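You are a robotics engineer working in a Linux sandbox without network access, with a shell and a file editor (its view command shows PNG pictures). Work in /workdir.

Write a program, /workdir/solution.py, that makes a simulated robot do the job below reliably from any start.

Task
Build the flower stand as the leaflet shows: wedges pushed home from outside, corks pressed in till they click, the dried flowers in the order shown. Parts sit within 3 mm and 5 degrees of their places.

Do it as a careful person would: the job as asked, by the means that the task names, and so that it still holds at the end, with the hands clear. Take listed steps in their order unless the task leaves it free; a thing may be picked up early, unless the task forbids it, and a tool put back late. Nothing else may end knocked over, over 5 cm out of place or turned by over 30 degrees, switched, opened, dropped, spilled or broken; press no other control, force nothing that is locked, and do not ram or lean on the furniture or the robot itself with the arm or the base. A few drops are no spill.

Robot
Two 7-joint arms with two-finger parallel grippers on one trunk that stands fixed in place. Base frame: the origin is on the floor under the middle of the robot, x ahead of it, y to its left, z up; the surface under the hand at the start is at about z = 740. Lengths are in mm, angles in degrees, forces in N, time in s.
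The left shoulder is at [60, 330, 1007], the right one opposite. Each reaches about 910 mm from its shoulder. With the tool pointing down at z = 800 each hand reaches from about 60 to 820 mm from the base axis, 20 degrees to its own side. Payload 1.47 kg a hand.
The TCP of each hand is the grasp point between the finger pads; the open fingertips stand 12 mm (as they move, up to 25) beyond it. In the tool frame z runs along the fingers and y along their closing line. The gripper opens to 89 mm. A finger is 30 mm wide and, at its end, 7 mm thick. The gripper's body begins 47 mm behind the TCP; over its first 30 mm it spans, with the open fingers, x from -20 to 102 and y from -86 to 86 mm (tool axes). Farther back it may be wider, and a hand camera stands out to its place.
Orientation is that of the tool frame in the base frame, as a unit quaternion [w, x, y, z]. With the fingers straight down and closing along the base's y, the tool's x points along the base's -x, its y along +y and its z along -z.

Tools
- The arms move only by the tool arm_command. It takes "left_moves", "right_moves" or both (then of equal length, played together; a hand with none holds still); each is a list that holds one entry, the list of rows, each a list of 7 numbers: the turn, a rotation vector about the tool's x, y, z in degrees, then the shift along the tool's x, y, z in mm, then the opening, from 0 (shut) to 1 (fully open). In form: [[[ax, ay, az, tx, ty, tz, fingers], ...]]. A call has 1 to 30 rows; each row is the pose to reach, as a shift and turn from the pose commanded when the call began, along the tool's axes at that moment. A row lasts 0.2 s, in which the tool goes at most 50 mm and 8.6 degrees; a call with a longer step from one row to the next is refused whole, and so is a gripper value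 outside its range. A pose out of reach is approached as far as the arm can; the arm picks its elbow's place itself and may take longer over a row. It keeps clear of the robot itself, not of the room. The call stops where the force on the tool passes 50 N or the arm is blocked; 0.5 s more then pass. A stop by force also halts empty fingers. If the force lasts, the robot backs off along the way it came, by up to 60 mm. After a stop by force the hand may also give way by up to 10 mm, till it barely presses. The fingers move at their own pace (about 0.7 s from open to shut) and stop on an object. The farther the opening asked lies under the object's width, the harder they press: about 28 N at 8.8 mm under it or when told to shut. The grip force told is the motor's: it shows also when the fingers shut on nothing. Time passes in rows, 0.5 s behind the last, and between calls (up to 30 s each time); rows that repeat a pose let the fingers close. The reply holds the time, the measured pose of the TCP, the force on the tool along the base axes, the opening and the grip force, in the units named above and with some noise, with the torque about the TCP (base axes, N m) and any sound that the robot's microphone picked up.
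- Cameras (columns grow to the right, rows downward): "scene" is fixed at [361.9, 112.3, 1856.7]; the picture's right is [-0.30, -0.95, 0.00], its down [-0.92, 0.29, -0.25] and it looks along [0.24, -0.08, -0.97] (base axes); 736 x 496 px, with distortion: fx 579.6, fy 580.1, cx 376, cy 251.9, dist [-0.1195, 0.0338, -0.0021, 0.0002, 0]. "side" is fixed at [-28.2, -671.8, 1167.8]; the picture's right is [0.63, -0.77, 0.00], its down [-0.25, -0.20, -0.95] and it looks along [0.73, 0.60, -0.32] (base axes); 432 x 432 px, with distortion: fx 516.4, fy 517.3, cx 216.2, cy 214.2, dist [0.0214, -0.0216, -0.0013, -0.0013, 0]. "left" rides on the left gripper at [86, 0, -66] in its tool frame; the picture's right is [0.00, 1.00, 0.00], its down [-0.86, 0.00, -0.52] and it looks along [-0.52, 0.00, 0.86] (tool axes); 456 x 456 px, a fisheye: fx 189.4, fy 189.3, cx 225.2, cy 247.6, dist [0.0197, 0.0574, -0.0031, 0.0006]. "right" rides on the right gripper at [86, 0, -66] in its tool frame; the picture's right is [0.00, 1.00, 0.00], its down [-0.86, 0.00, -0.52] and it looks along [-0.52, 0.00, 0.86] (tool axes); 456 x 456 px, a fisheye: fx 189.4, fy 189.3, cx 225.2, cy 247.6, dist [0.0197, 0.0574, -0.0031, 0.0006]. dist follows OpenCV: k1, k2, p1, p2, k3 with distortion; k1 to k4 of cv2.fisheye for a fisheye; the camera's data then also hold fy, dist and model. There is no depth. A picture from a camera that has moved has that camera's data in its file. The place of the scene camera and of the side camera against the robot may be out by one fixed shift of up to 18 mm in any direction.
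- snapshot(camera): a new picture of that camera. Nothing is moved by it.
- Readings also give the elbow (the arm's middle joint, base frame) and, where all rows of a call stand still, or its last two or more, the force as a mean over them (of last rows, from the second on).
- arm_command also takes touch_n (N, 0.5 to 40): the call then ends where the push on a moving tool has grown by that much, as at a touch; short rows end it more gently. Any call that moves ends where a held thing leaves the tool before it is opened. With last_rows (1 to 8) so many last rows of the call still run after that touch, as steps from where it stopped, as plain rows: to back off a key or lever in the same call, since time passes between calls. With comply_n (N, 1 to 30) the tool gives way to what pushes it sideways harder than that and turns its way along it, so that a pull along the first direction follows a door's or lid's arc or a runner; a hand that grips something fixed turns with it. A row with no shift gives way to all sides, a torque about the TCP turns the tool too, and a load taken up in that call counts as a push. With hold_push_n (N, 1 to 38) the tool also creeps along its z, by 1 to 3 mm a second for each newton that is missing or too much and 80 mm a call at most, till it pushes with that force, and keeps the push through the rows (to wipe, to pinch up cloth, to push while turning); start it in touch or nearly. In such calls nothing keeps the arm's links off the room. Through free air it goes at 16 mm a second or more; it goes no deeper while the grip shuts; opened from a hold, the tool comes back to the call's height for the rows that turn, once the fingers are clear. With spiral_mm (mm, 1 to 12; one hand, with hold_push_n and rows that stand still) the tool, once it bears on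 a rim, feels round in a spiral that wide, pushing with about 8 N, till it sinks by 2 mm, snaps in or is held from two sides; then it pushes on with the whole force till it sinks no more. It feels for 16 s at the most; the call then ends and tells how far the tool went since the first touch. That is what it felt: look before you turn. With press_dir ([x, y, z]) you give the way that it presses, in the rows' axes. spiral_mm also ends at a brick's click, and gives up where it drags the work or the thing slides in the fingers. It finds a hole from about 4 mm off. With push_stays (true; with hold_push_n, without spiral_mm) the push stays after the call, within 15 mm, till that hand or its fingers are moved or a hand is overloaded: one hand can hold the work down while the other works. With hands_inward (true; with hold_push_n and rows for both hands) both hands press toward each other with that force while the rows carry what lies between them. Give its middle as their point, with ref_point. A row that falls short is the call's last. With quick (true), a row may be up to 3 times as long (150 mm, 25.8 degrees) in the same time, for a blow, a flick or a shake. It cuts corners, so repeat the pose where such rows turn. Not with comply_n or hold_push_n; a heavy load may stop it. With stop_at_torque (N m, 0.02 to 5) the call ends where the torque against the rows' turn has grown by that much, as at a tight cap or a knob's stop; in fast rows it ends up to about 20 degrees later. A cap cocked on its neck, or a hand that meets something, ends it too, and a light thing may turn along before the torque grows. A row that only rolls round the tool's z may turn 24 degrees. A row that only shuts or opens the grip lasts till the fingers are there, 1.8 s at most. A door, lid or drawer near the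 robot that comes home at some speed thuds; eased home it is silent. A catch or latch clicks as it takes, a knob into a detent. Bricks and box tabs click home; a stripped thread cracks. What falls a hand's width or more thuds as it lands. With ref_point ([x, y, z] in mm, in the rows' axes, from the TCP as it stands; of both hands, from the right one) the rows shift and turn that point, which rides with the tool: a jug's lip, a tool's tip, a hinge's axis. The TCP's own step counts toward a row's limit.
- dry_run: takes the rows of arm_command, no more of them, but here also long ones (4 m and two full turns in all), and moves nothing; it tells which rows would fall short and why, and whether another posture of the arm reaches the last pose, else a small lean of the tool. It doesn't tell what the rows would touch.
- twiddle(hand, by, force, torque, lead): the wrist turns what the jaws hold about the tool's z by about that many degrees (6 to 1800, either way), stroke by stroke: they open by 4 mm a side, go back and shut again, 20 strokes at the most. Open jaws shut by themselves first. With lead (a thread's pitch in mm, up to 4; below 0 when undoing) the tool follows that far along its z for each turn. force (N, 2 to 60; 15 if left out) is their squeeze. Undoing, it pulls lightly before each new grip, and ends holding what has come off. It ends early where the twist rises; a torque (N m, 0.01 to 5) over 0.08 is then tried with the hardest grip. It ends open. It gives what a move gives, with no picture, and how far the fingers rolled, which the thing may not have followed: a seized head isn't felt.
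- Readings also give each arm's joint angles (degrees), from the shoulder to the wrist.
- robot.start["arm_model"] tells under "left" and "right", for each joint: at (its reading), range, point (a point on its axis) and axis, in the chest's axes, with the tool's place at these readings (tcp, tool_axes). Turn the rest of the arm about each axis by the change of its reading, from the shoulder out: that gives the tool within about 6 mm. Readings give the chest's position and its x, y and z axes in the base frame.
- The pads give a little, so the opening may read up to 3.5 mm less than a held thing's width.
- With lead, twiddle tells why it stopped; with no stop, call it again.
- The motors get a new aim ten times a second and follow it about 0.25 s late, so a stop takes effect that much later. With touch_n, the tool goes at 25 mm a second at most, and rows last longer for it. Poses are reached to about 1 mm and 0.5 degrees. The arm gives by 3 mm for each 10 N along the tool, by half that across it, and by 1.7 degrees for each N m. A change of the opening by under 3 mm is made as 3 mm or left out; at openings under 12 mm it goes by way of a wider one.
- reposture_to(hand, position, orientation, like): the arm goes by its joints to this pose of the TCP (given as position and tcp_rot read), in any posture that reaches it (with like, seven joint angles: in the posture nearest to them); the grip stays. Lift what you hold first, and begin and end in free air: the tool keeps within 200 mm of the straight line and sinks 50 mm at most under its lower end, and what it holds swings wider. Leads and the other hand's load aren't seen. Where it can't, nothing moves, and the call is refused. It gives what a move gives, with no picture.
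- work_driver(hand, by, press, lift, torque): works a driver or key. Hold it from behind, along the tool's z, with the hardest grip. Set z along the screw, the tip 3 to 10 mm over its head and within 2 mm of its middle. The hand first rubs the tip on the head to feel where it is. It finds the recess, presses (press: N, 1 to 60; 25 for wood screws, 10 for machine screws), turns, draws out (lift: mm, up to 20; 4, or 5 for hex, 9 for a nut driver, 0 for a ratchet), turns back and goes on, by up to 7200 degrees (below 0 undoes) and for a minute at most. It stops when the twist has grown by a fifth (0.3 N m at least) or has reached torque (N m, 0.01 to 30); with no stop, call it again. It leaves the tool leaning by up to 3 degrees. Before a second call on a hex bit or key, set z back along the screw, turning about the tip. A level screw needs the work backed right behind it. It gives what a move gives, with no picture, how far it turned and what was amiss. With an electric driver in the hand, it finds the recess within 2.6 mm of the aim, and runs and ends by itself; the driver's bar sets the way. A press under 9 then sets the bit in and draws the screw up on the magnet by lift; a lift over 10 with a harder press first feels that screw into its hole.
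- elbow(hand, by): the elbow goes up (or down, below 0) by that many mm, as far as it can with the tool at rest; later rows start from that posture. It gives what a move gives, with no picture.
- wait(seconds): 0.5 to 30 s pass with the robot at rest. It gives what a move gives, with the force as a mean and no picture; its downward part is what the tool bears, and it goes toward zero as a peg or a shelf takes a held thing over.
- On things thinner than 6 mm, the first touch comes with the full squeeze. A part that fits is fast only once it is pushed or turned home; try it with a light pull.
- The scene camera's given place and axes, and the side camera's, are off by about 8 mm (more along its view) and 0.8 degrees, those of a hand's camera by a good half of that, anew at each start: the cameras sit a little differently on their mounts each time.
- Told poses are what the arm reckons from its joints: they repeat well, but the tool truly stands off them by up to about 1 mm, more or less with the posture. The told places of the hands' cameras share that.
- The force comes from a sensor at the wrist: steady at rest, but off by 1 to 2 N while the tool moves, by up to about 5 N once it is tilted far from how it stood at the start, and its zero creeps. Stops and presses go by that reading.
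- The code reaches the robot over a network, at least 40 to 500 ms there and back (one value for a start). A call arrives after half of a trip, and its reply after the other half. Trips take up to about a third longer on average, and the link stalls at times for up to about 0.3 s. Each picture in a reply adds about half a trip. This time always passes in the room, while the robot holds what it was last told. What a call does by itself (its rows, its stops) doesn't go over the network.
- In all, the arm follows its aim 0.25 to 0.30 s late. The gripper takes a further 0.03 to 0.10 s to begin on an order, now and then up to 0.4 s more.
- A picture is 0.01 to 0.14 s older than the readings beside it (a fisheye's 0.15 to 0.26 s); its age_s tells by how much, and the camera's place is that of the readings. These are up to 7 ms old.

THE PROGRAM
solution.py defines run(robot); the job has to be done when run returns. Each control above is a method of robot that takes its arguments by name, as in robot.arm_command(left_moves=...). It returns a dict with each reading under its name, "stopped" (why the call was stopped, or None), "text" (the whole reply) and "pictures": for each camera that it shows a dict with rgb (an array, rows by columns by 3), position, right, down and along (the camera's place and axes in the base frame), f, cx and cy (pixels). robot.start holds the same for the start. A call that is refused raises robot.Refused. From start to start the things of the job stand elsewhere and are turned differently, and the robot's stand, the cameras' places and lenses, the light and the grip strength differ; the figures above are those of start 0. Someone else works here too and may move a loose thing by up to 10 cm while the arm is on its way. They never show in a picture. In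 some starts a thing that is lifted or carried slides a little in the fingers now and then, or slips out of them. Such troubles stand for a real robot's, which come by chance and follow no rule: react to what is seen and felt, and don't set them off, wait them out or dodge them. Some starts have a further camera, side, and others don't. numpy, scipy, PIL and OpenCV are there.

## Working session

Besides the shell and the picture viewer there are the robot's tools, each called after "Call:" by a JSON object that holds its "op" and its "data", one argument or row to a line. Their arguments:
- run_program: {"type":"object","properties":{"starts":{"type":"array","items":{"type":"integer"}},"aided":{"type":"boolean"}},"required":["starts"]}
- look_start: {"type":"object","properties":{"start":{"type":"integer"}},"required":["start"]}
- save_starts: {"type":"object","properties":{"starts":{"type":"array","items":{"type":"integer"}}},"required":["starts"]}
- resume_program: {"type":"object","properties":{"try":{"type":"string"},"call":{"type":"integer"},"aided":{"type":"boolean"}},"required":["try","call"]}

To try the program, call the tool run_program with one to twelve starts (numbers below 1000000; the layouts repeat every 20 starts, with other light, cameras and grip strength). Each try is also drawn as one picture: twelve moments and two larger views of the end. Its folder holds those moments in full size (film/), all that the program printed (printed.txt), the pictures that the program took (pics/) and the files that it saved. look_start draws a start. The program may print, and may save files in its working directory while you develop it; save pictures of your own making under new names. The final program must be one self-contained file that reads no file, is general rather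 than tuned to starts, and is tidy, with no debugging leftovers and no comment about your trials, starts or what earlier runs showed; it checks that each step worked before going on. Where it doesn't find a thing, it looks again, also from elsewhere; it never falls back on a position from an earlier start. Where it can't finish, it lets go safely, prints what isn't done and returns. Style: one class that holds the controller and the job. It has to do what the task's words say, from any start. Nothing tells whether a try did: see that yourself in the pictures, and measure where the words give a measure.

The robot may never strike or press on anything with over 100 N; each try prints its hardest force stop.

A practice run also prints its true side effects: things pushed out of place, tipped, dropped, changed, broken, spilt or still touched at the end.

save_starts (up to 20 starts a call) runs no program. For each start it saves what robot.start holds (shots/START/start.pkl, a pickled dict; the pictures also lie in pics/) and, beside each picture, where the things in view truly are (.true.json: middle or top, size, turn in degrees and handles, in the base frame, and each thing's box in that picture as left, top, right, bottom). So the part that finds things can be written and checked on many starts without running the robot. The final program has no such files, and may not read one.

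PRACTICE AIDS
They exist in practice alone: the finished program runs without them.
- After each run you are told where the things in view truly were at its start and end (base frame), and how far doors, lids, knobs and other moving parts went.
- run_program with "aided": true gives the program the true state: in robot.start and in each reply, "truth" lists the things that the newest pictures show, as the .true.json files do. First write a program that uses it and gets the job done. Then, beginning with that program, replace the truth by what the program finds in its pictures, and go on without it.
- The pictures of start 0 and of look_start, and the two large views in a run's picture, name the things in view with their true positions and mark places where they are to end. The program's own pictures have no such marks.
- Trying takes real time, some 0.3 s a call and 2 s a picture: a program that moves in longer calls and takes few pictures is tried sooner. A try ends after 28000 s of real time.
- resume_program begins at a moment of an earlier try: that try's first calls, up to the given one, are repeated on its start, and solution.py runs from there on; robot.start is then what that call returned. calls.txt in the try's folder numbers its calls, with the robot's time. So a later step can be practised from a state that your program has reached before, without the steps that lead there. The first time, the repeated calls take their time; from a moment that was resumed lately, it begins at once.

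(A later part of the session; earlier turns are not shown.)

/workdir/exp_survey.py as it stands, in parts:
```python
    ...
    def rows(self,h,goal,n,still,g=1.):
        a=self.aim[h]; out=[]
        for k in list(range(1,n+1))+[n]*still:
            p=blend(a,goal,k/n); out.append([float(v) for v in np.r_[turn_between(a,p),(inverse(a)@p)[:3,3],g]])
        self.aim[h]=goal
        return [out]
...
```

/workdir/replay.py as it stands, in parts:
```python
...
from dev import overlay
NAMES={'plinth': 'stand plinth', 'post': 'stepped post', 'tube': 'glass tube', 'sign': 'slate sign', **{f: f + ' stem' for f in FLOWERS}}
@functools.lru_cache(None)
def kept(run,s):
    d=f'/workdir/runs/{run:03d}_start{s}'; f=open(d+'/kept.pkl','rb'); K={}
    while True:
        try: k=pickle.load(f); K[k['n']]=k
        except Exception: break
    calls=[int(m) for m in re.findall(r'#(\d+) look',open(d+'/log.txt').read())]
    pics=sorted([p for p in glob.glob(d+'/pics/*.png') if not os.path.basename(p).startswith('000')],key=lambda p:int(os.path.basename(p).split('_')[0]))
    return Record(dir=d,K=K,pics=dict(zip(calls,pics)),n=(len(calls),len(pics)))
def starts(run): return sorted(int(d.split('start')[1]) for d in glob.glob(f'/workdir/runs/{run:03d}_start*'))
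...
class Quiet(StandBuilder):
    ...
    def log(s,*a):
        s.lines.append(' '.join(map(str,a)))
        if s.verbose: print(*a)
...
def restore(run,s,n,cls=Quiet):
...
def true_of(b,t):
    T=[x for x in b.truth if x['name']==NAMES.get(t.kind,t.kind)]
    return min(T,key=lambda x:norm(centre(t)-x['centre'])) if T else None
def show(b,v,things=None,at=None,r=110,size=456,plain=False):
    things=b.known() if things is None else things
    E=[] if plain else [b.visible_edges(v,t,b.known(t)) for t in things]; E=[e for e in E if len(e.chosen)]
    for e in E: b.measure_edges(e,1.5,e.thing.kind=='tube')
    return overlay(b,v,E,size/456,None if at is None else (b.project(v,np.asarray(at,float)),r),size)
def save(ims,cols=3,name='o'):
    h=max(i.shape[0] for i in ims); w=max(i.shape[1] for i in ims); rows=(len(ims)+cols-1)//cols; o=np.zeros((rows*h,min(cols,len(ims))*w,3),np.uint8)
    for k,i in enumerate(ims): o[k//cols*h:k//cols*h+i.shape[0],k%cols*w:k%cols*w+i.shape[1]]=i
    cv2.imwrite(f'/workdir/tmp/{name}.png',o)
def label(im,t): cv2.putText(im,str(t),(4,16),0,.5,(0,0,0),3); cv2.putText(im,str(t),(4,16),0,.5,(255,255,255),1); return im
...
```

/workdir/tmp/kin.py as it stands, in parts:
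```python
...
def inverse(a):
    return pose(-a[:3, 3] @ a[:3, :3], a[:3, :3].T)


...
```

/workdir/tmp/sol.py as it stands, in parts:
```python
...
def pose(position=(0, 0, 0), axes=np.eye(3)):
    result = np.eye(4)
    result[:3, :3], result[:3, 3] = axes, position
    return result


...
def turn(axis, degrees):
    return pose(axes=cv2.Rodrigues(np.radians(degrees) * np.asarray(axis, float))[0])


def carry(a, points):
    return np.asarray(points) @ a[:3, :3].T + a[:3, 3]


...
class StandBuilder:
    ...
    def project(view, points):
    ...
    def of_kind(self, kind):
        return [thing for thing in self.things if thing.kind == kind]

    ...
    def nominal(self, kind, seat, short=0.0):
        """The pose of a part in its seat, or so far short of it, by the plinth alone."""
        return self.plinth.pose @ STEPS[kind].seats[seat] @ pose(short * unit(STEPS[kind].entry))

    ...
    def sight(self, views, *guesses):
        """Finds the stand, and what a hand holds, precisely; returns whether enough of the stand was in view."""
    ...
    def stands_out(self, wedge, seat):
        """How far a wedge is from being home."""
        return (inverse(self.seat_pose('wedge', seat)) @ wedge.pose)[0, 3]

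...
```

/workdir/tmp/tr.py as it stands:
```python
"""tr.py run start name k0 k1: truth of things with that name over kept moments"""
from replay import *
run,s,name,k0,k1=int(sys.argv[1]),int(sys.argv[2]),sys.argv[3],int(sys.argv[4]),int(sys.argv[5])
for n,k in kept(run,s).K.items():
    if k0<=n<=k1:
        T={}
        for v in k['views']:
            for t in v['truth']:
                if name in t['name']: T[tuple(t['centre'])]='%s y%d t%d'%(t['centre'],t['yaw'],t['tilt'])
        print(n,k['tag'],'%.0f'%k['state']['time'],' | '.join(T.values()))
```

```bash
cd /workdir; echo 63; W=210 ./lg.py 11 63 615 740 q | cut -c1-210 | head -42; echo 76;  W=210 ./lg.py 11 76 835 900 | cut -c1-210
```

```text
63
620 k59 slid 0.50 0.51 [0.2 -0.3 -0.3] [-0. 0.6 0.]
 sight 0.59 0.57 moved 0.4 plin 0.79/87 pale 0.73/126 post 0.25/7 tube 0.17/31 tube 0.29/31 tube 0.14/24 tube 0.38/40 wedg 0.31/7 wedg 0.28/8 cork 0.50/52
 sight plinth (513.6 -71.1 751.1) y-80 t0L ERR[0.6 -0.1 0.1 y0 t0] | cork (542.5 -132.7 874.1) y100 t0L
625 lowered cork left 12.2 [0. 0. 0.]
626 k60 slid 0.24 0.44 [0.3 -0.1 1.] [-0. 10. 0.]
 sight 0.58 0.56 SLID moved 1.0 plin 0.80/87 pale 0.75/126 post 0.24/7 tube 0.26/31 tube 0.13/31 tube 0.36/24 tube 0.50/39 wedg 0.32/6 wedg 0.28/9 cork 0.44/51
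 sight plinth (514.2 -70.4 751.4) y-80 t0L ERR[1.2 0.6 0.4 y0 t0] | cork (542.7 -132.7 875.5) y100 t10L
628 k61 slid 0.43 0.46 [0. -0.7 -0.6] [-0. 5.4 0.]
 sight 0.60 0.57 moved 1.3 plin 0.80/82 pale 0.76/142 post 0.41/13 post 0.50/31 tube 0.25/23 tube 0.17/30 tube 0.30/22 tube 0.40/40 wedg 0.37/18 wedg 0.26/12 cork 0.43/50
 sight plinth (514.0 -71.6 751.2) y-80 t0L ERR[1.0 -0.6 0.2 y-0 t0] | cork (543.5 -131.9 873.7) y100 t0L
633 lowered cork left 6.7 [0. 0. 0.]
635 k62 sight 0.62 0.61 moved 0.4 plin 0.79/87 pale 0.76/175 post 0.53/39 post 0.51/39 tube 0.26/21 tube 0.27/22 tube 0.26/40 cork 0.44/46 wedg 0.32/23 wedg 0.44/26
 sight plinth (513.7 -71.4 751.1) y-80 t0L ERR[0.7 -0.4 0.1 y0 t0] | wedge (513.2 36.0 840.3) y100 t1 ERR[0.2 -2.0 0.3 y0 t1]
 check cork 0.44/0.85
638 k63 sight 0.64 0.62 moved 0.3 plin 0.81/87 pale 0.77/155 post 0.08/4 post 0.45/26 tube 0.22/22 tube 0.12/13 tube 0.39/24 tube 0.44/23 cork 0.42/53 wedg 0.40/16
 sight plinth (513.9 -71.2 751.2) y-80 t0L ERR[0.9 -0.2 0.2 y0 t0] | wedge (513.1 38.1 840.4) y100 t0 ERR[0.1 0.1 0.4 y0 t0]
 check cork 0.42/0.86
646 pressed 27 True
 PLAN cork right seat 2 cost 0.9 grasp 4 [609. -230. 750.]
654 k64 confirm cork edges 0.40 fill 0.83 moved 0.7
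 confirm cork (609.3 -230.8 750.5) y-80 t0L
663 k65 slid 0.16 0.21 [-0. 1.1 1.4] [-0. 3.3 -0.]
 sight 0.61 0.60 moved 0.5 plin 0.83/106 pale 0.72/130 post 0.36/12 post 0.51/41 tube 0.13/28 tube 0.02/2 tube 0.43/22 tube 0.46/22 cork 0.61/39 wedg 0.12/3 wedg 0.45/30 cork 0.16/50
 sight plinth (513.5 -71.4 751.3) y-80 t0L ERR[0.5 -0.4 0.3 y0 t0] | cork (536.7 -88.9 873.4) y-95 t0L
668 lowered cork left 10.4 [0. 0. 0.]
669 k66 slid 0.17 0.25 [-0.1 1.7 2.1] [-0. 3.8 -0.]
 sight 0.61 0.59 moved 0.5 plin 0.82/108 pale 0.73/129 post 0.35/12 post 0.53/41 tube 0.24/30 tube 0.01/2 tube 0.38/23 tube 0.41/23 cork 0.58/35 wedg 0.15/3 wedg 0.45/30 cork 0.17/50
 sight plinth (513.3 -71.9 751.3) y-80 t0L ERR[0.3 -0.9 0.3 y0 t0] | cork (534.5 -90.4 873.0) y-95 t0L
673 lowered cork left 10.5 [0. 0. 0.]
674 k67 slid 0.17 0.25 [-0. 1.6 2.1] [-0. 2.8 -0.]
 sight 0.60 0.58 moved 0.7 plin 0.82/108 pale 0.72/128 post 0.38/12 post 0.49/41 tube 0.23/29 tube 0.00/1 tube 0.37/23 tube 0.42/23 cork 0.51/36 wedg 0.12/2 wedg 0.45/31 cork 0.17/50
 sight plinth (513.5 -71.5 750.8) y-80 t0L ERR[0.5 -0.5 -0.2 y-0 t0] | cork (533.9 -89.9 872.8) y-95 t0L
679 lowered cork left 10.9 [-0.1 -1.5 0.]
680 k68 slid 0.19 0.27 [-0. 1.5 1.9] [-0. 3.2 -0.]
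 sight 0.61 0.59 moved 0.5 plin 0.81/109 pale 0.71/130 post 0.32/12 post 0.49/41 tube 0.24/30 tube 0.00/1 tube 0.43/22 tube 0.42/22 cork 0.59/35 wedg 0.12/3 wedg 0.41/31 cork 0.19/50
 sight plinth (513.6 -71.8 751.1) y-80 t0L ERR[0.6 -0.8 0.1 y-0 t0] | cork (534.6 -91.7 872.8) y-95 t0L
684 lowered cork left 10.5 [0.1 1.5 0.]
685 k69 slid 0.19 0.28 [0. 1.8 2.2] [-0. 2.8 -0.]
 sight 0.61 0.59 moved 0.4 plin 0.83/107 pale 0.71/128 post 0.34/12 post 0.50/41 tube 0.25/28 tube 0.09/2 tube 0.41/22 tube 0.35/22 cork 0.50/36 wedg 0.11/2 wedg 0.47/30 cork 0.19/50
 sight plinth (513.4 -71.5 751.3) y-80 t0L ERR[0.4 -0.5 0.3 y-0 t0] | cork (534.8 -88.7 873.5) y-95 t0L
690 lowered cork left 10.5 [1.5 -0.1 0.]
691 k70 slid 0.18 0.25 [-0. 1.4 1.7] [-0. 3. -0.]
76
838 #375 r repost [632.7 -266.7 946.] l74 w 16.0
839 #376 r r4 [633. -266.7 870.6] l73 w 16.0
#377Lr  k73 confirm lavender edges 0.70 fill 0.77 moved 1.0
 confirm lavender (703.3 -296.8 829.8) y157 t2 ERR[1.3 0.2 -0.2 y0 t0]
843 #378 r r13 t3 [686.7 -289.6 854.4] l73 w 16.0
844 #379 r r1 [687.5 -289.8 854.4] l73 w 2.7
846 #380 r r5 [686.6 -290.4 899.5] l73 w 2.7
848 #381 r r7 [687.4 -290.8 1049.8] l73 w 2.7
850 #382 r repost [689.1 -296.1 998.8] l50 w 2.7
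852 #383 r repost [599.4 -136.8 904.1] l11 w 2.7
856 #384 r repost [527.2 80.3 1058.4] l75 w 2.7
857 #385 r r4 [528. 79.8 982.9] l75 w 2.7
#386Lr  k74 sight skipped 1
858 #387 r r3 [483.2 39.7 982.5] l75 w 2.7
#388Lr  k75 sight 0.22 0.21 0.12 moved 2.1 plin 0.00/4 pale 0.32/31 dark 0.15/1 post 0.16/35 cork 0.05/15 wedg 0.13/29 lave 0.23/41
 SETBACK the stand is not to be made out
 PLAN lavender right seat 0 cost 13.5 grasp 10 [471. 53. 1019.]
862 #389 r r6 [482.8 40.3 1108.] l75 w 2.7
864 #390 r repost [450.9 28.2 961.2] l39 w 2.7
867 #391 r repost [496.8 10.8 947.4] l35 w 2.7
869 #392 r repost [503.4 107.6 1108.3] l75 w 2.7
871 #393 r r6 [503.9 106.2 982.6] l75 w 2.7
#394Lr  k76 sight 0.19 0.26 0.20 moved 14.7 plin 0.38/38 pale 0.38/58 dark 0.34/13 post 0.12/27 tube 0.04/4 tube 0.23/15 cork 0.08/17 cork 0.20/40 wedg 0.19/16 lave 0.19/41
 sight plinth (514.5 40.1 751.0) y-75 t0L ERR[6.5 -24.9 0.0 y0 t0] | lavender (515.9 92.5 958.6) y132 t0 ERR[0.9 -1.5 -0.4 y0 t0]
 SETBACK the stand or the load has moved
 PLAN lavender right seat 0 cost 22.6 grasp 10 [516. 93. 1019.]
879 #395 r r9 [499.1 117.5 983.2] l75 w 2.7
#396Lr  k77 sight 0.27 0.54 moved 27.2 plin 0.71/31 pale 0.65/59 dark 0.32/13 post 0.45/30 tube 0.32/14 cork 0.54/24 cork 0.60/38 wedg 0.47/18 lave 0.17/41
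 sight plinth (507.7 66.4 751.1) y-75 t0L ERR[-0.3 1.4 0.1 y-0 t0] | lavender (515.0 108.5 959.3) y150 t0 ERR[1.0 -0.5 -0.7 y0 t0]
 SETBACK the stand or the load has moved
 PLAN lavender right seat None cost 26.9 grasp 10 [515. 108. 1019.] park [653. -111. 741.]
889 #397 r r26 [592. 31.1 949.2] l40 w 2.7
895 #398 r r25 [651.7 -5.6 789.8] l13 w 2.7
897 #399 r r7 t3 [652.4 -5. 768.] l13 w 2.7 TOUCH7
899 #400 r r7 [651.9 7.5 826.2] l13 w 16.0
```

```bash
cd /workdir; cat > tmp/fin.py <<'E'
from replay import *
run=int(sys.argv[1]); ims=[]
for s in [int(a) for a in sys.argv[2:]] or starts(run):
    R=kept(run,s); n=max(R.K); b,views,k=restore(run,s,n)
    p=carry(b.plinth.pose,(0,-20,50))
    v=min(views,key=lambda v: carry(inverse(b.plinth.pose),v.pose[:3,3])[1])
    ims.append(label(show(b,v,at=p,r=130,size=400,plain=True),s))
save(ims,4)
E
./py tmp/fin.py 11 61 62 63 68 72 73 76 78
```

```text
(no output)
```

View /workdir/tmp/o.png

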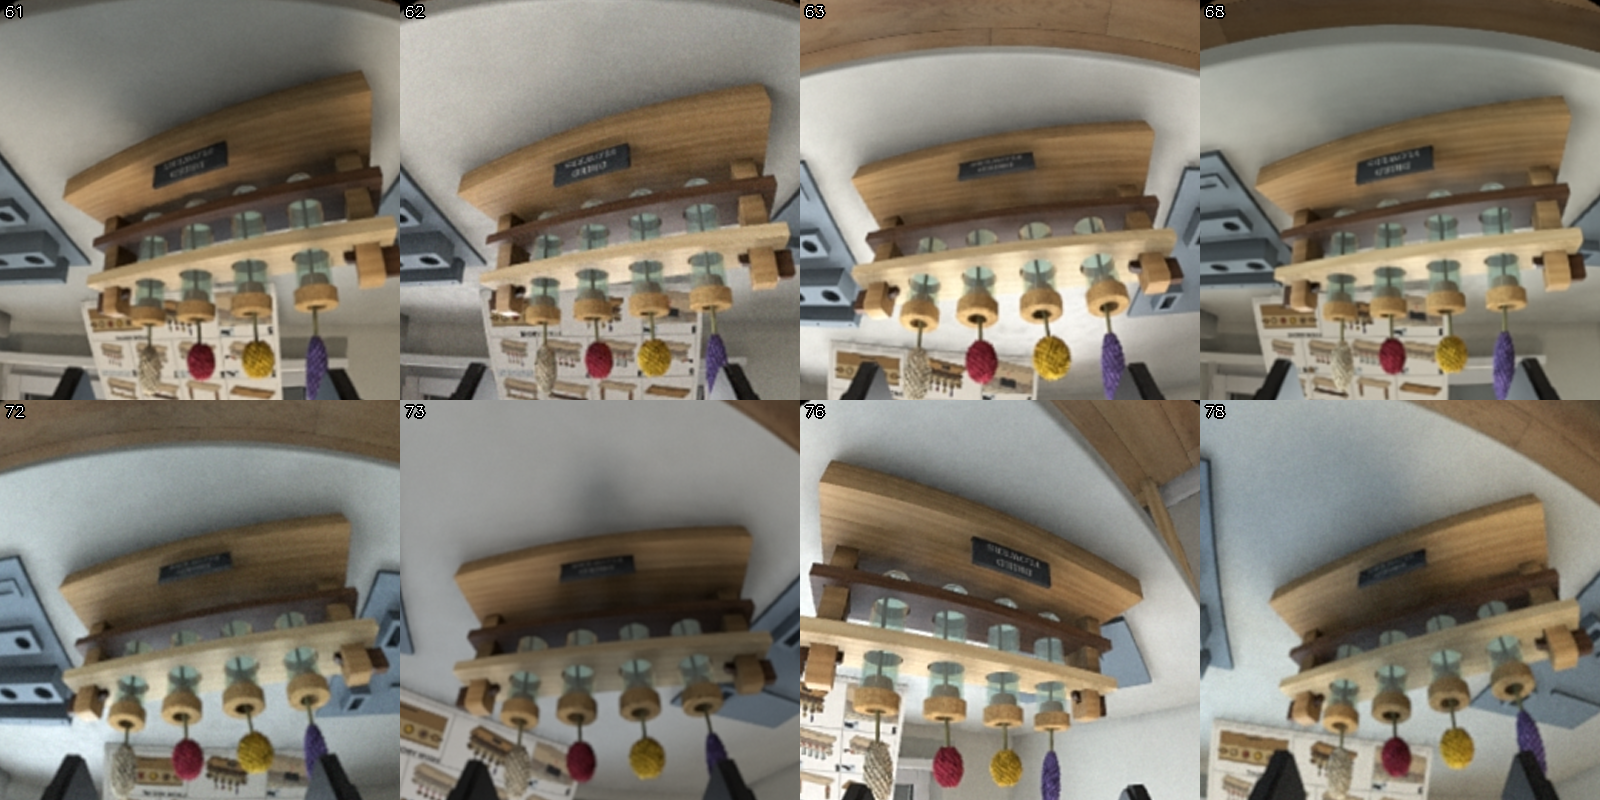

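```bash
cd /workdir; cat > tmp/sg.py <<'E'
from replay import *
run=11; ims=[]
for s in (61,68,76,62,63,72,73,78):
    R=kept(run,s); n=max(R.K)-1; b,views,k=restore(run,s,n)
    v=views[0]; P=b.nominal('sign',0)
    u,w=np.meshgrid(np.linspace(-32,32,384),np.linspace(33,5,168))
    pts=carry(P,np.stack([u,np.full_like(u,-2),w],-1))
    im=cv2.remap(v.lens['rgb'][...,::-1].copy(),b.project(v,pts),None,cv2.INTER_CUBIC)
    ims.append(label(cv2.normalize(im,None,0,400,cv2.NORM_MINMAX),s))
save(ims,3)
E
./py tmp/sg.py
```

```text
(no output)
```

View /workdir/tmp/o.png

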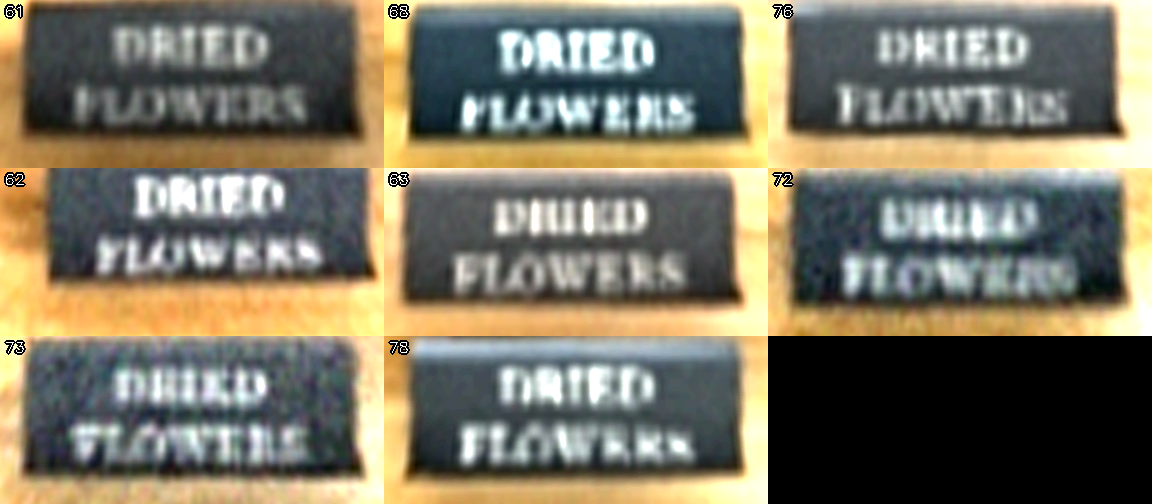

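```bash
cd /workdir; cat > tmp/end.py <<'E'
from replay import *
run=int(sys.argv[1])
for s in starts(run):
    R=kept(run,s); rows=[]
    for n,k in R.K.items():
        T=[t for v in k['views'][:1] for t in v['truth']]
        P=[t for t in T if t['name']=='stand plinth']
        if not P: continue
        F=pose(P[0]['centre'])@turn(Z,P[0]['yaw']); L=lambda t: carry(inverse(F),t['centre'])
        W=sorted([L(t) for t in T if t['name']=='wedge' and abs(t['centre'][2]-840)<2 and abs(L(t)[0])<125],key=lambda p:p[0])
        if len(W)==2: rows.append((k['state']['time'],-W[0][0]-107,W[1][0]-107))
    a=np.array(rows); m=len(a)
    print(s,'wedge out, by fifths:',' '.join('%.1f/%.1f'%tuple(c[:,1:].mean(0)) for c in np.array_split(a,5)) if m>=5 else '', '| tilt',' '.join('%s %.0f'%(t['name'][:4],t['tilt']) for t in T if t['tilt']>1.5))
print(T[0],P[0])
E
./py tmp/end.py 11; ./py tmp/end.py 10
```

```text
61 wedge out, by fifths: 0.1/1.8 0.7/-0.6 0.5/-0.6 0.4/0.6 0.2/1.8 | tilt bill 5 glob 5 bunn 3
62 wedge out, by fifths: 1.6/0.2 0.2/0.2 -0.0/0.2 -0.1/0.6 0.1/0.5 | tilt lave 2 bill 5 glob 5 bunn 4
63 wedge out, by fifths: 0.8/3.1 0.4/0.3 0.8/0.5 1.2/0.3 0.4/0.9 | tilt glas 2 lave 4 bill 3 glob 5 bunn 3
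68 wedge out, by fifths: 0.0/1.4 0.0/0.7 0.5/0.9 0.8/0.8 0.0/1.0 | tilt lave 6 bill 2 glob 5 bunn 3
72 wedge out, by fifths: 0.3/1.5 0.8/0.3 0.2/1.0 1.2/0.8 2.9/-0.1 | tilt lave 2 bill 6 glob 6 bunn 3
73 wedge out, by fifths: 2.4/0.2 0.5/-0.6 0.9/0.3 1.3/-0.4 0.8/0.4 | tilt lave 4 bill 5 glob 5 bunn 3
74 wedge out, by fifths: 0.0/2.5 -0.0/0.8 0.0/0.7 0.0/1.0 -0.2/1.9 | tilt lave 2 bill 5 glob 4 bunn 6
75 wedge out, by fifths: 1.8/0.2 -0.0/-0.4 0.5/0.6 1.1/-0.4 0.8/-0.4 | tilt lave 3 bill 5 glob 5 bunn 5
76 wedge out, by fifths: 2.5/-0.2 2.0/-0.8 1.3/0.6 1.7/3.9 1.9/3.4 | tilt lave 6 bill 5 glob 5 bunn 5
77 wedge out, by fifths: 0.5/0.1 0.8/-0.4 0.6/0.5 1.7/0.9 1.5/0.6 | tilt lave 2 bill 5 glob 6 bunn 3
78 wedge out, by fifths: 1.0/0.7 -0.2/0.7 -0.2/0.7 -0.2/0.7 -0.3/0.7 | tilt lave 2 bill 5 glob 4 bunn 2
79 wedge out, by fifths: 1.7/0.6 0.0/0.7 1.3/0.8 0.3/1.4 0.3/1.4 | tilt lave 3 bill 4 glob 5 bunn 5
{'name': 'stand plinth', 'centre': [470.0, 72.0, 751.0], 'size': [244.0, 100.0, 22.0], 'yaw': -97.0, 'tilt': 0, 'foot_top_z': [740.0, 762.0]} {'name': 'stand plinth', 'centre': [470.0, 72.0, 751.0], 'size': [244.0, 100.0, 22.0], 'yaw': -97.0, 'tilt': 0, 'foot_top_z': [740.0, 762.0]}
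41 wedge out, by fifths: 1.1/1.0 0.4/1.1 0.3/1.3 0.6/0.9 0.1/1.4 | tilt lave 4 bill 5 glob 3 bunn 5
43 wedge out, by fifths: -0.2/3.4 0.1/0.4 0.4/0.2 0.3/0.5 0.4/0.8 | tilt lave 4 bill 5 glob 6 bunn 6
45 wedge out, by fifths: -0.3/1.8 -0.4/0.5 0.2/0.7 0.4/0.9 0.4/0.7 | tilt lave 2 bill 6 glob 5 bunn 2
46 wedge out, by fifths: 0.6/1.4 0.4/0.6 0.6/0.2 0.7/0.3 0.6/0.3 | tilt lave 2 bill 4 glob 5 bunn 5
47 wedge out, by fifths: 0.6/2.8 0.0/0.4 0.2/0.4 -0.1/0.8 0.3/0.7 | tilt lave 2 bill 6 glob 5 bunn 2
49 wedge out, by fifths: 1.9/1.3 0.6/0.7 1.5/0.8 1.2/1.0 1.1/1.4 | tilt lave 2 bill 4 glob 4 bunn 3
52 wedge out, by fifths:  | tilt step 90 dark 15 wedg 90 wedg 90 glas 90 glas 90
53 wedge out, by fifths: 2.0/-0.2 0.9/-0.1 1.1/-0.1 1.5/0.4 1.0/1.0 | tilt lave 4 bill 5 glob 6 bunn 3
54 wedge out, by fifths:  | tilt wedg 17
55 wedge out, by fifths:  | tilt wedg 90 glas 90
58 wedge out, by fifths:  | tilt wedg 13 wedg 14 glas 90
71 wedge out, by fifths: 1.4/0.4 -0.0/0.6 0.1/1.2 -0.2/2.2 -0.1/2.3 | tilt lave 3 bill 5 glob 5 bunn 3
{'name': 'stand plinth', 'centre': [532.0, 82.0, 751.0], 'size': [244.0, 100.0, 22.0], 'yaw': -57.0, 'tilt': 0, 'foot_top_z': [740.0, 762.0]} {'name': 'stand plinth', 'centre': [532.0, 82.0, 751.0], 'size': [244.0, 100.0, 22.0], 'yaw': -57.0, 'tilt': 0, 'foot_top_z': [740.0, 762.0]}
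```

```bash
cd /workdir; cat > tmp/end2.py <<'E'
from replay import *
run=int(sys.argv[1])
for s in map(int,sys.argv[2:]):
    R=kept(run,s); ev=[]
    for l in open(R.dir+'/log.txt'):
        m=re.match(r'\s*([\d.]+) (pressed \d+|pinched|lowered \w+ \w+ \S+ ?[\d.]*|SETBACK.*)',l)
        if m: ev.append((float(m[1]),m[2].replace('lowered ','').replace(' left','')[:16]))
    last=None
    for n,k in R.K.items():
        T=[t for v in k['views'][:1] for t in v['truth']]
        P=[t for t in T if t['name']=='stand plinth']
        if not P: continue
        F=pose(P[0]['centre'])@turn(Z,P[0]['yaw']); L=lambda t: carry(inverse(F),t['centre'])
        W=sorted([L(t) for t in T if t['name']=='wedge' and abs(t['centre'][2]-840)<2 and abs(L(t)[0])<125],key=lambda p:p[0])
        Q=sorted([L(t) for t in T if t['name']=='stepped post' and abs(L(t)[0])<125],key=lambda p:p[0])
        if len(W)==2:
            w='<%.0f/%.0f S%.0f>'%(-W[0][0]-107,W[1][0]-107,W[1][0]-W[0][0]-214)
            if w!=last: ev.append((k['state']['time']+.01,w))
            last=w
    ev.sort(); i=[k for k,e in enumerate(ev) if e[1][0]=='<'][0]
    print(s,' '.join(e[1] for e in ev[i:])); print()
E
./py tmp/end2.py 11 72 76 61 74 77; ./py tmp/end2.py 10 71
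```

```text
72 <1/6 S7> pinched <1/0 S1> pinched <-0/0 S-0> tube 2.2  tube 2.5  <1/0 S1> tube 2.4  tube 0.9  cork 5.2  pressed 27 SETBACK the cork <-0/1 S1> cork 4.9  <1/-0 S1> pressed 27 <1/1 S2> cork 4.6  pressed 27 cork 13.1  cork 5.5  pressed 38 lavender 0.5  <3/-0 S3> billy button 0.5 globe amaranth 0 bunny tail 0.6 sign 2.8  <3/0 S3>

76 <7/-0 S7> pinched <2/1 S2> pinched <2/-0 S1> tube 0.1  <1/-0 S0> tube 0.5  tube 3.0  <2/-0 S1> tube 2.7  <3/-1 S1> cork 5.0  pressed 38 <3/-0 S2> cork 4.4  pressed 38 <2/-0 S1> cork 4.5  pressed 38 <1/2 S2> cork 4.4  <1/1 S1> pressed 27 <-0/2 S1> <2/4 S6> SETBACK the stan SETBACK the stan SETBACK the stan lavender 0.2  <2/3 S5> billy button 1.2 globe amaranth 0 bunny tail 1.3 sign 13.3  sign 6.6 

61 <1/8 S9> <1/9 S9> pinched <1/-0 S0> pinched <-0/-0 S-1> tube 1.0  tube 3.2  tube 3.1  <1/-0 S0> tube 3.2  <1/-1 S0> cork 4.5  pressed 27 <0/-0 S-0> cork 4.9  <0/0 S0> pressed 27 SETBACK the cork <1/-1 S-0> cork 3.7  pressed 27 cork 4.5  pressed 38 <0/2 S2> lavender 1.6  billy button 1.2 globe amaranth 0 bunny tail 1.5 sign 3.3 

74 <1/8 S9> <-0/9 S9> pinched <-0/0 S0> pinched tube 3.2  tube 3.4  tube 2.7  <-0/1 S1> tube 2.9  cork 4.0  pressed 38 SETBACK the cork <-0/0 S0> cork 4.1  <-0/1 S1> pressed 27 cork 4.7  pressed 27 <1/0 S1> cork 4.8  <-0/1 S1> pressed 38 lavender 0.5  billy button 0.2 globe amaranth 0 <-0/2 S2> bunny tail 0.3 sign 13.0  sign 6.5  <-1/2 S2>

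77 <1/2 S3> pinched <1/-0 S0> pinched <-0/-0 S-0> tube 2.7  tube 2.3  <1/-0 S0> tube 0.4  tube 3.0  cork 6.0  pressed 38 <0/0 S1> cork 5.5  <-0/0 S0> pressed 27 <1/1 S2> cork 4.9  pressed 27 <2/1 S3> cork 5.4  pressed 27 lavender 0.7  billy button 0.7 globe amaranth 0 <2/0 S2> bunny tail 0.6 sign 12.7  sign 3.4  <1/1 S2>

71 <6/0 S6> pinched <-0/0 S0> pinched tube 1.0  tube 3.2  tube 2.7  tube 3.0  <-0/1 S1> cork 4.4  pressed 27 <1/0 S1> cork 5.7  pressed 27 <-0/1 S1> cork 4.1  <-0/2 S2> pressed 38 <-1/2 S1> cork 4.5  pressed 38 <-0/2 S2> lavender 0.9  billy button 0.8 globe amaranth 0 bunny tail 0.6 sign 15.2  sign 3.3  <-1/2 S2>
```

```bash
cd /workdir; W=170 ./lg.py 11 76 810 840 | cut -c1-200; ./py tmp/tr.py 11 76 "plinth" 69 76; cat > tmp/wo.py <<'E'
from replay import *
for run in (10,11):
  for s in starts(run):
    R=kept(run,s); n=max(R.K); b,views,k=restore(run,s,n)
    if len(views)!=2 or k['tag']!='sight': continue
    b.sight(views); T=views[0].truth; P=[t for t in T if t['name']=='stand plinth'][0]; F=pose(P['centre'])@turn(Z,P['yaw'])
    print(run,s,' | '.join('seen %.1f (%.2f/%d) true %.1f'%(b.stands_out(w,w.seat),w.edges,w.seen,abs(carry(inverse(F),true_of(b,w)['centre'])[0])-107) for w in b.of_kind('wedge')))
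E
./py tmp/wo.py
```

```text
811 #361 r r1 [538.8 -3. 899.9] l60 w 28.9
#362Lr  k70 slid 0.40 0.46 [0. 0.2 1.6] [0. 1. -0.]
 sight 0.63 0.60 moved 0.4 plin 0.76/55 pale 0.70/100 post 0.42/27 tube 0.28/6 tube 0.07/12 cork 0.53/19 cork 0.51/48 cork 0.55/56 wedg 0.42/14 cork 0.40/24
 sight plinth (511.5 25.3 751.2) y-78 t0L ERR[1.5 -0.7 0.2 y1 t0] | cork (534.0 6.7 873.8) y-64 t0
813 #363 r r3 [538.3 -1.9 892.2] l60 w 28.9
815 #364 r r3 t5 [539.1 -2.9 882.] l60 w 28.9 TOUCH3
 lowered cork left 4.4 [0. 0. 0.]
817 #365 r r7 [561.4 -49.3 912.] l60 w 35.9
#366Lr  k71 sight 0.63 0.61 moved 0.5 plin 0.82/95 pale 0.64/134 dark 0.73/31 post 0.40/24 post 0.52/15 tube 0.08/12 tube 0.32/14 tube 0.04/13 cork 0.47/52 cork 0.36/27 cork 0.62
 sight plinth (511.2 24.9 751.1) y-78 t0L ERR[1.2 -1.1 0.1 y1 t0] | wedge (550.7 -76.5 840.3) y-78 t0 ERR[0.7 -0.5 0.3 y-0 t0]
 check cork 0.47/0.87
821 #367 r r13 [538.6 3.9 931.5] l12 w 0.0
#368Lr  k72 sight 0.63 0.61 moved 1.0 plin 0.80/93 pale 0.62/135 dark 0.67/39 post 0.52/39 post 0.50/30 tube 0.28/8 tube 0.24/7 cork 0.48/45 cork 0.67/33 cork 0.49/36 cork 0.52/4
 sight plinth (511.0 25.8 751.4) y-78 t0L ERR[1.0 -0.2 0.4 y1 t0] | wedge (550.1 -74.9 840.7) y-78 t0 ERR[0.1 1.1 0.7 y-0 t0]
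 check cork 0.48/0.86
825 #369 r r10 t3 [531. 9.4 893.6] l12 w 0.0 TOUCH10
826 #370 r r4 hold_push_n=16 [532. 8.3 892.6] l11 F [1.2, -1.1, 13.7] w 0.0
828 #371 r r4 hold_push_n=27 [533.6 8.7 891.] l11 F [1.3, -1.3, 24.8] w 0.0 snap
830 #372 r r7 [528.7 6.6 915.2] l12 w 0.0
 pressed 27 True
 PLAN lavender right seat 0 cost 17.8 grasp 2 [704. -296. 890.]
831 #373 r r1 [528.2 6.5 939.9] l12 w 16.0
835 #374 r repost [630. -213.7 938.7] l49 w 16.0
838 #375 r repost [632.7 -266.7 946.] l74 w 16.0
839 #376 r r4 [633. -266.7 870.6] l73 w 16.0
#377Lr  k73 confirm lavender edges 0.70 fill 0.77 moved 1.0
 confirm lavender (703.3 -296.8 829.8) y157 t2 ERR[1.3 0.2 -0.2 y0 t0]
69 sight 810 [510.0, 26.0, 751.0] y-79 t0
70 sight 811 [510.0, 26.0, 751.0] y-79 t0
71 sight 817 [510.0, 26.0, 751.0] y-79 t0
72 sight 821 [510.0, 26.0, 751.0] y-79 t0
73 confirm 839 [510.0, 26.0, 751.0] y-79 t0
74 sight 857 [508.0, 65.0, 751.0] y-75 t0
75 sight 858 [508.0, 65.0, 751.0] y-75 t0
76 sight 871 [508.0, 65.0, 751.0] y-75 t0
10 41 seen 0.0 (0.47/92) true 0.5 | seen 1.1 (0.43/49) true 0.1
10 43 seen 0.1 (0.51/93) true 0.8 | seen 0.0 (0.57/71) true 0.4
10 45 seen 0.4 (0.56/78) true 0.5 | seen -0.0 (0.53/88) true 0.7
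10 46 seen 0.9 (0.46/47) true 0.4 | seen 0.6 (0.55/84) true 0.8
10 47 seen -0.1 (0.47/50) true 0.1 | seen -0.2 (0.39/91) true 0.9
10 49 seen 0.6 (0.33/49) true 1.4 | seen 1.3 (0.50/87) true 1.1
10 71 seen 0.1 (0.42/81) true -0.6 | seen 0.8 (0.41/44) true 2.3
11 61 seen 0.9 (0.42/44) true 1.8 | seen 0.1 (0.51/96) true 0.2
11 62 seen 0.1 (0.51/79) true 0.8 | seen 0.4 (0.56/85) true 0.0
11 63 seen 0.5 (0.37/48) true 0.9 | seen 0.4 (0.50/91) true 0.5
11 68 seen 0.2 (0.47/72) true 0.0 | seen 0.9 (0.55/88) true 1.0
11 72 seen -0.4 (0.26/45) true 0.1 | seen 2.0 (0.44/81) true 2.7
11 73 seen 0.3 (0.44/46) true 0.4 | seen -0.2 (0.44/90) true 0.8
11 74 seen -0.0 (0.47/85) true -0.8 | seen 1.1 (0.55/77) true 2.4
11 75 seen 0.6 (0.51/90) true 0.8 | seen 0.4 (0.49/79) true -0.4
11 76 seen 1.4 (0.44/80) true 2.0 | seen 3.2 (0.49/54) true 3.0
11 77 seen 0.6 (0.49/88) true 1.2 | seen 0.7 (0.45/49) true 0.8
11 78 seen 0.1 (0.41/68) true 1.0 | seen -0.2 (0.41/48) true -0.6
```

```bash
cd /workdir; ls; wc -l src/*.py; cat tmp/ed.py; cat m2.sh
```

```text
__pycache__
build.py
cam.py
dev.py
exp_kin.py
exp_phys.py
exp_survey.py
explore1.py
lg.py
m2.sh
mkphys.py
mock.py
mont.py
pics
py
replay.py
run2.sh
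runs
shots
solution.py
src
src_bak1
src_bak2
src_bak3
src_bak4
src_bak5
src_bak6
start0
tmp
truth.py
   107 src/00_head.py
   130 src/10_build.py
    84 src/12_kit.py
    37 src/14_tint.py
    58 src/15_free.py
   100 src/17_grasp.py
    15 src/25_init.py
    70 src/30_arm.py
   208 src/32_move.py
   217 src/40_see.py
   215 src/45_find.py
    94 src/50_world.py
   210 src/52_track.py
   248 src/55_plan.py
   334 src/60_job.py
    63 src/80_dbg.py
     4 src/90_run.py
    22 src/91_dbgrun.py
  2216 total
def sub(f,a,b,n=1):
    f=f if '.' in f else __import__('glob').glob('/workdir/src/%s_*.py'%f)[0]
    s=open(f).read(); assert s.count(a)>=1,(f,a); open(f,'w').write(s.replace(a,b) if n==0 else s.replace(a,b,n))
def cut(f,a,b,new):
    f=f if '.' in f else __import__('glob').glob('/workdir/src/%s_*.py'%f)[0]
    s=open(f).read(); i=s.index(a); j=s.index(b,i) if b else len(s); open(f,'w').write(s[:i]+new+s[j:])
#!/bin/bash
# m2.sh "options" starts...
o=$1; shift; a=(); b=(); i=0; for x in "$@"; do if ((i%2)); then b+=($x); else a+=($x); fi; ((i++)); done
python3 mock.py $o "${a[@]}" > tmp/o1.txt 2>&1 &
sleep 1; python3 mock.py $o "${b[@]}" > tmp/o2.txt 2>&1; wait; cat tmp/o1.txt tmp/o2.txt
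```

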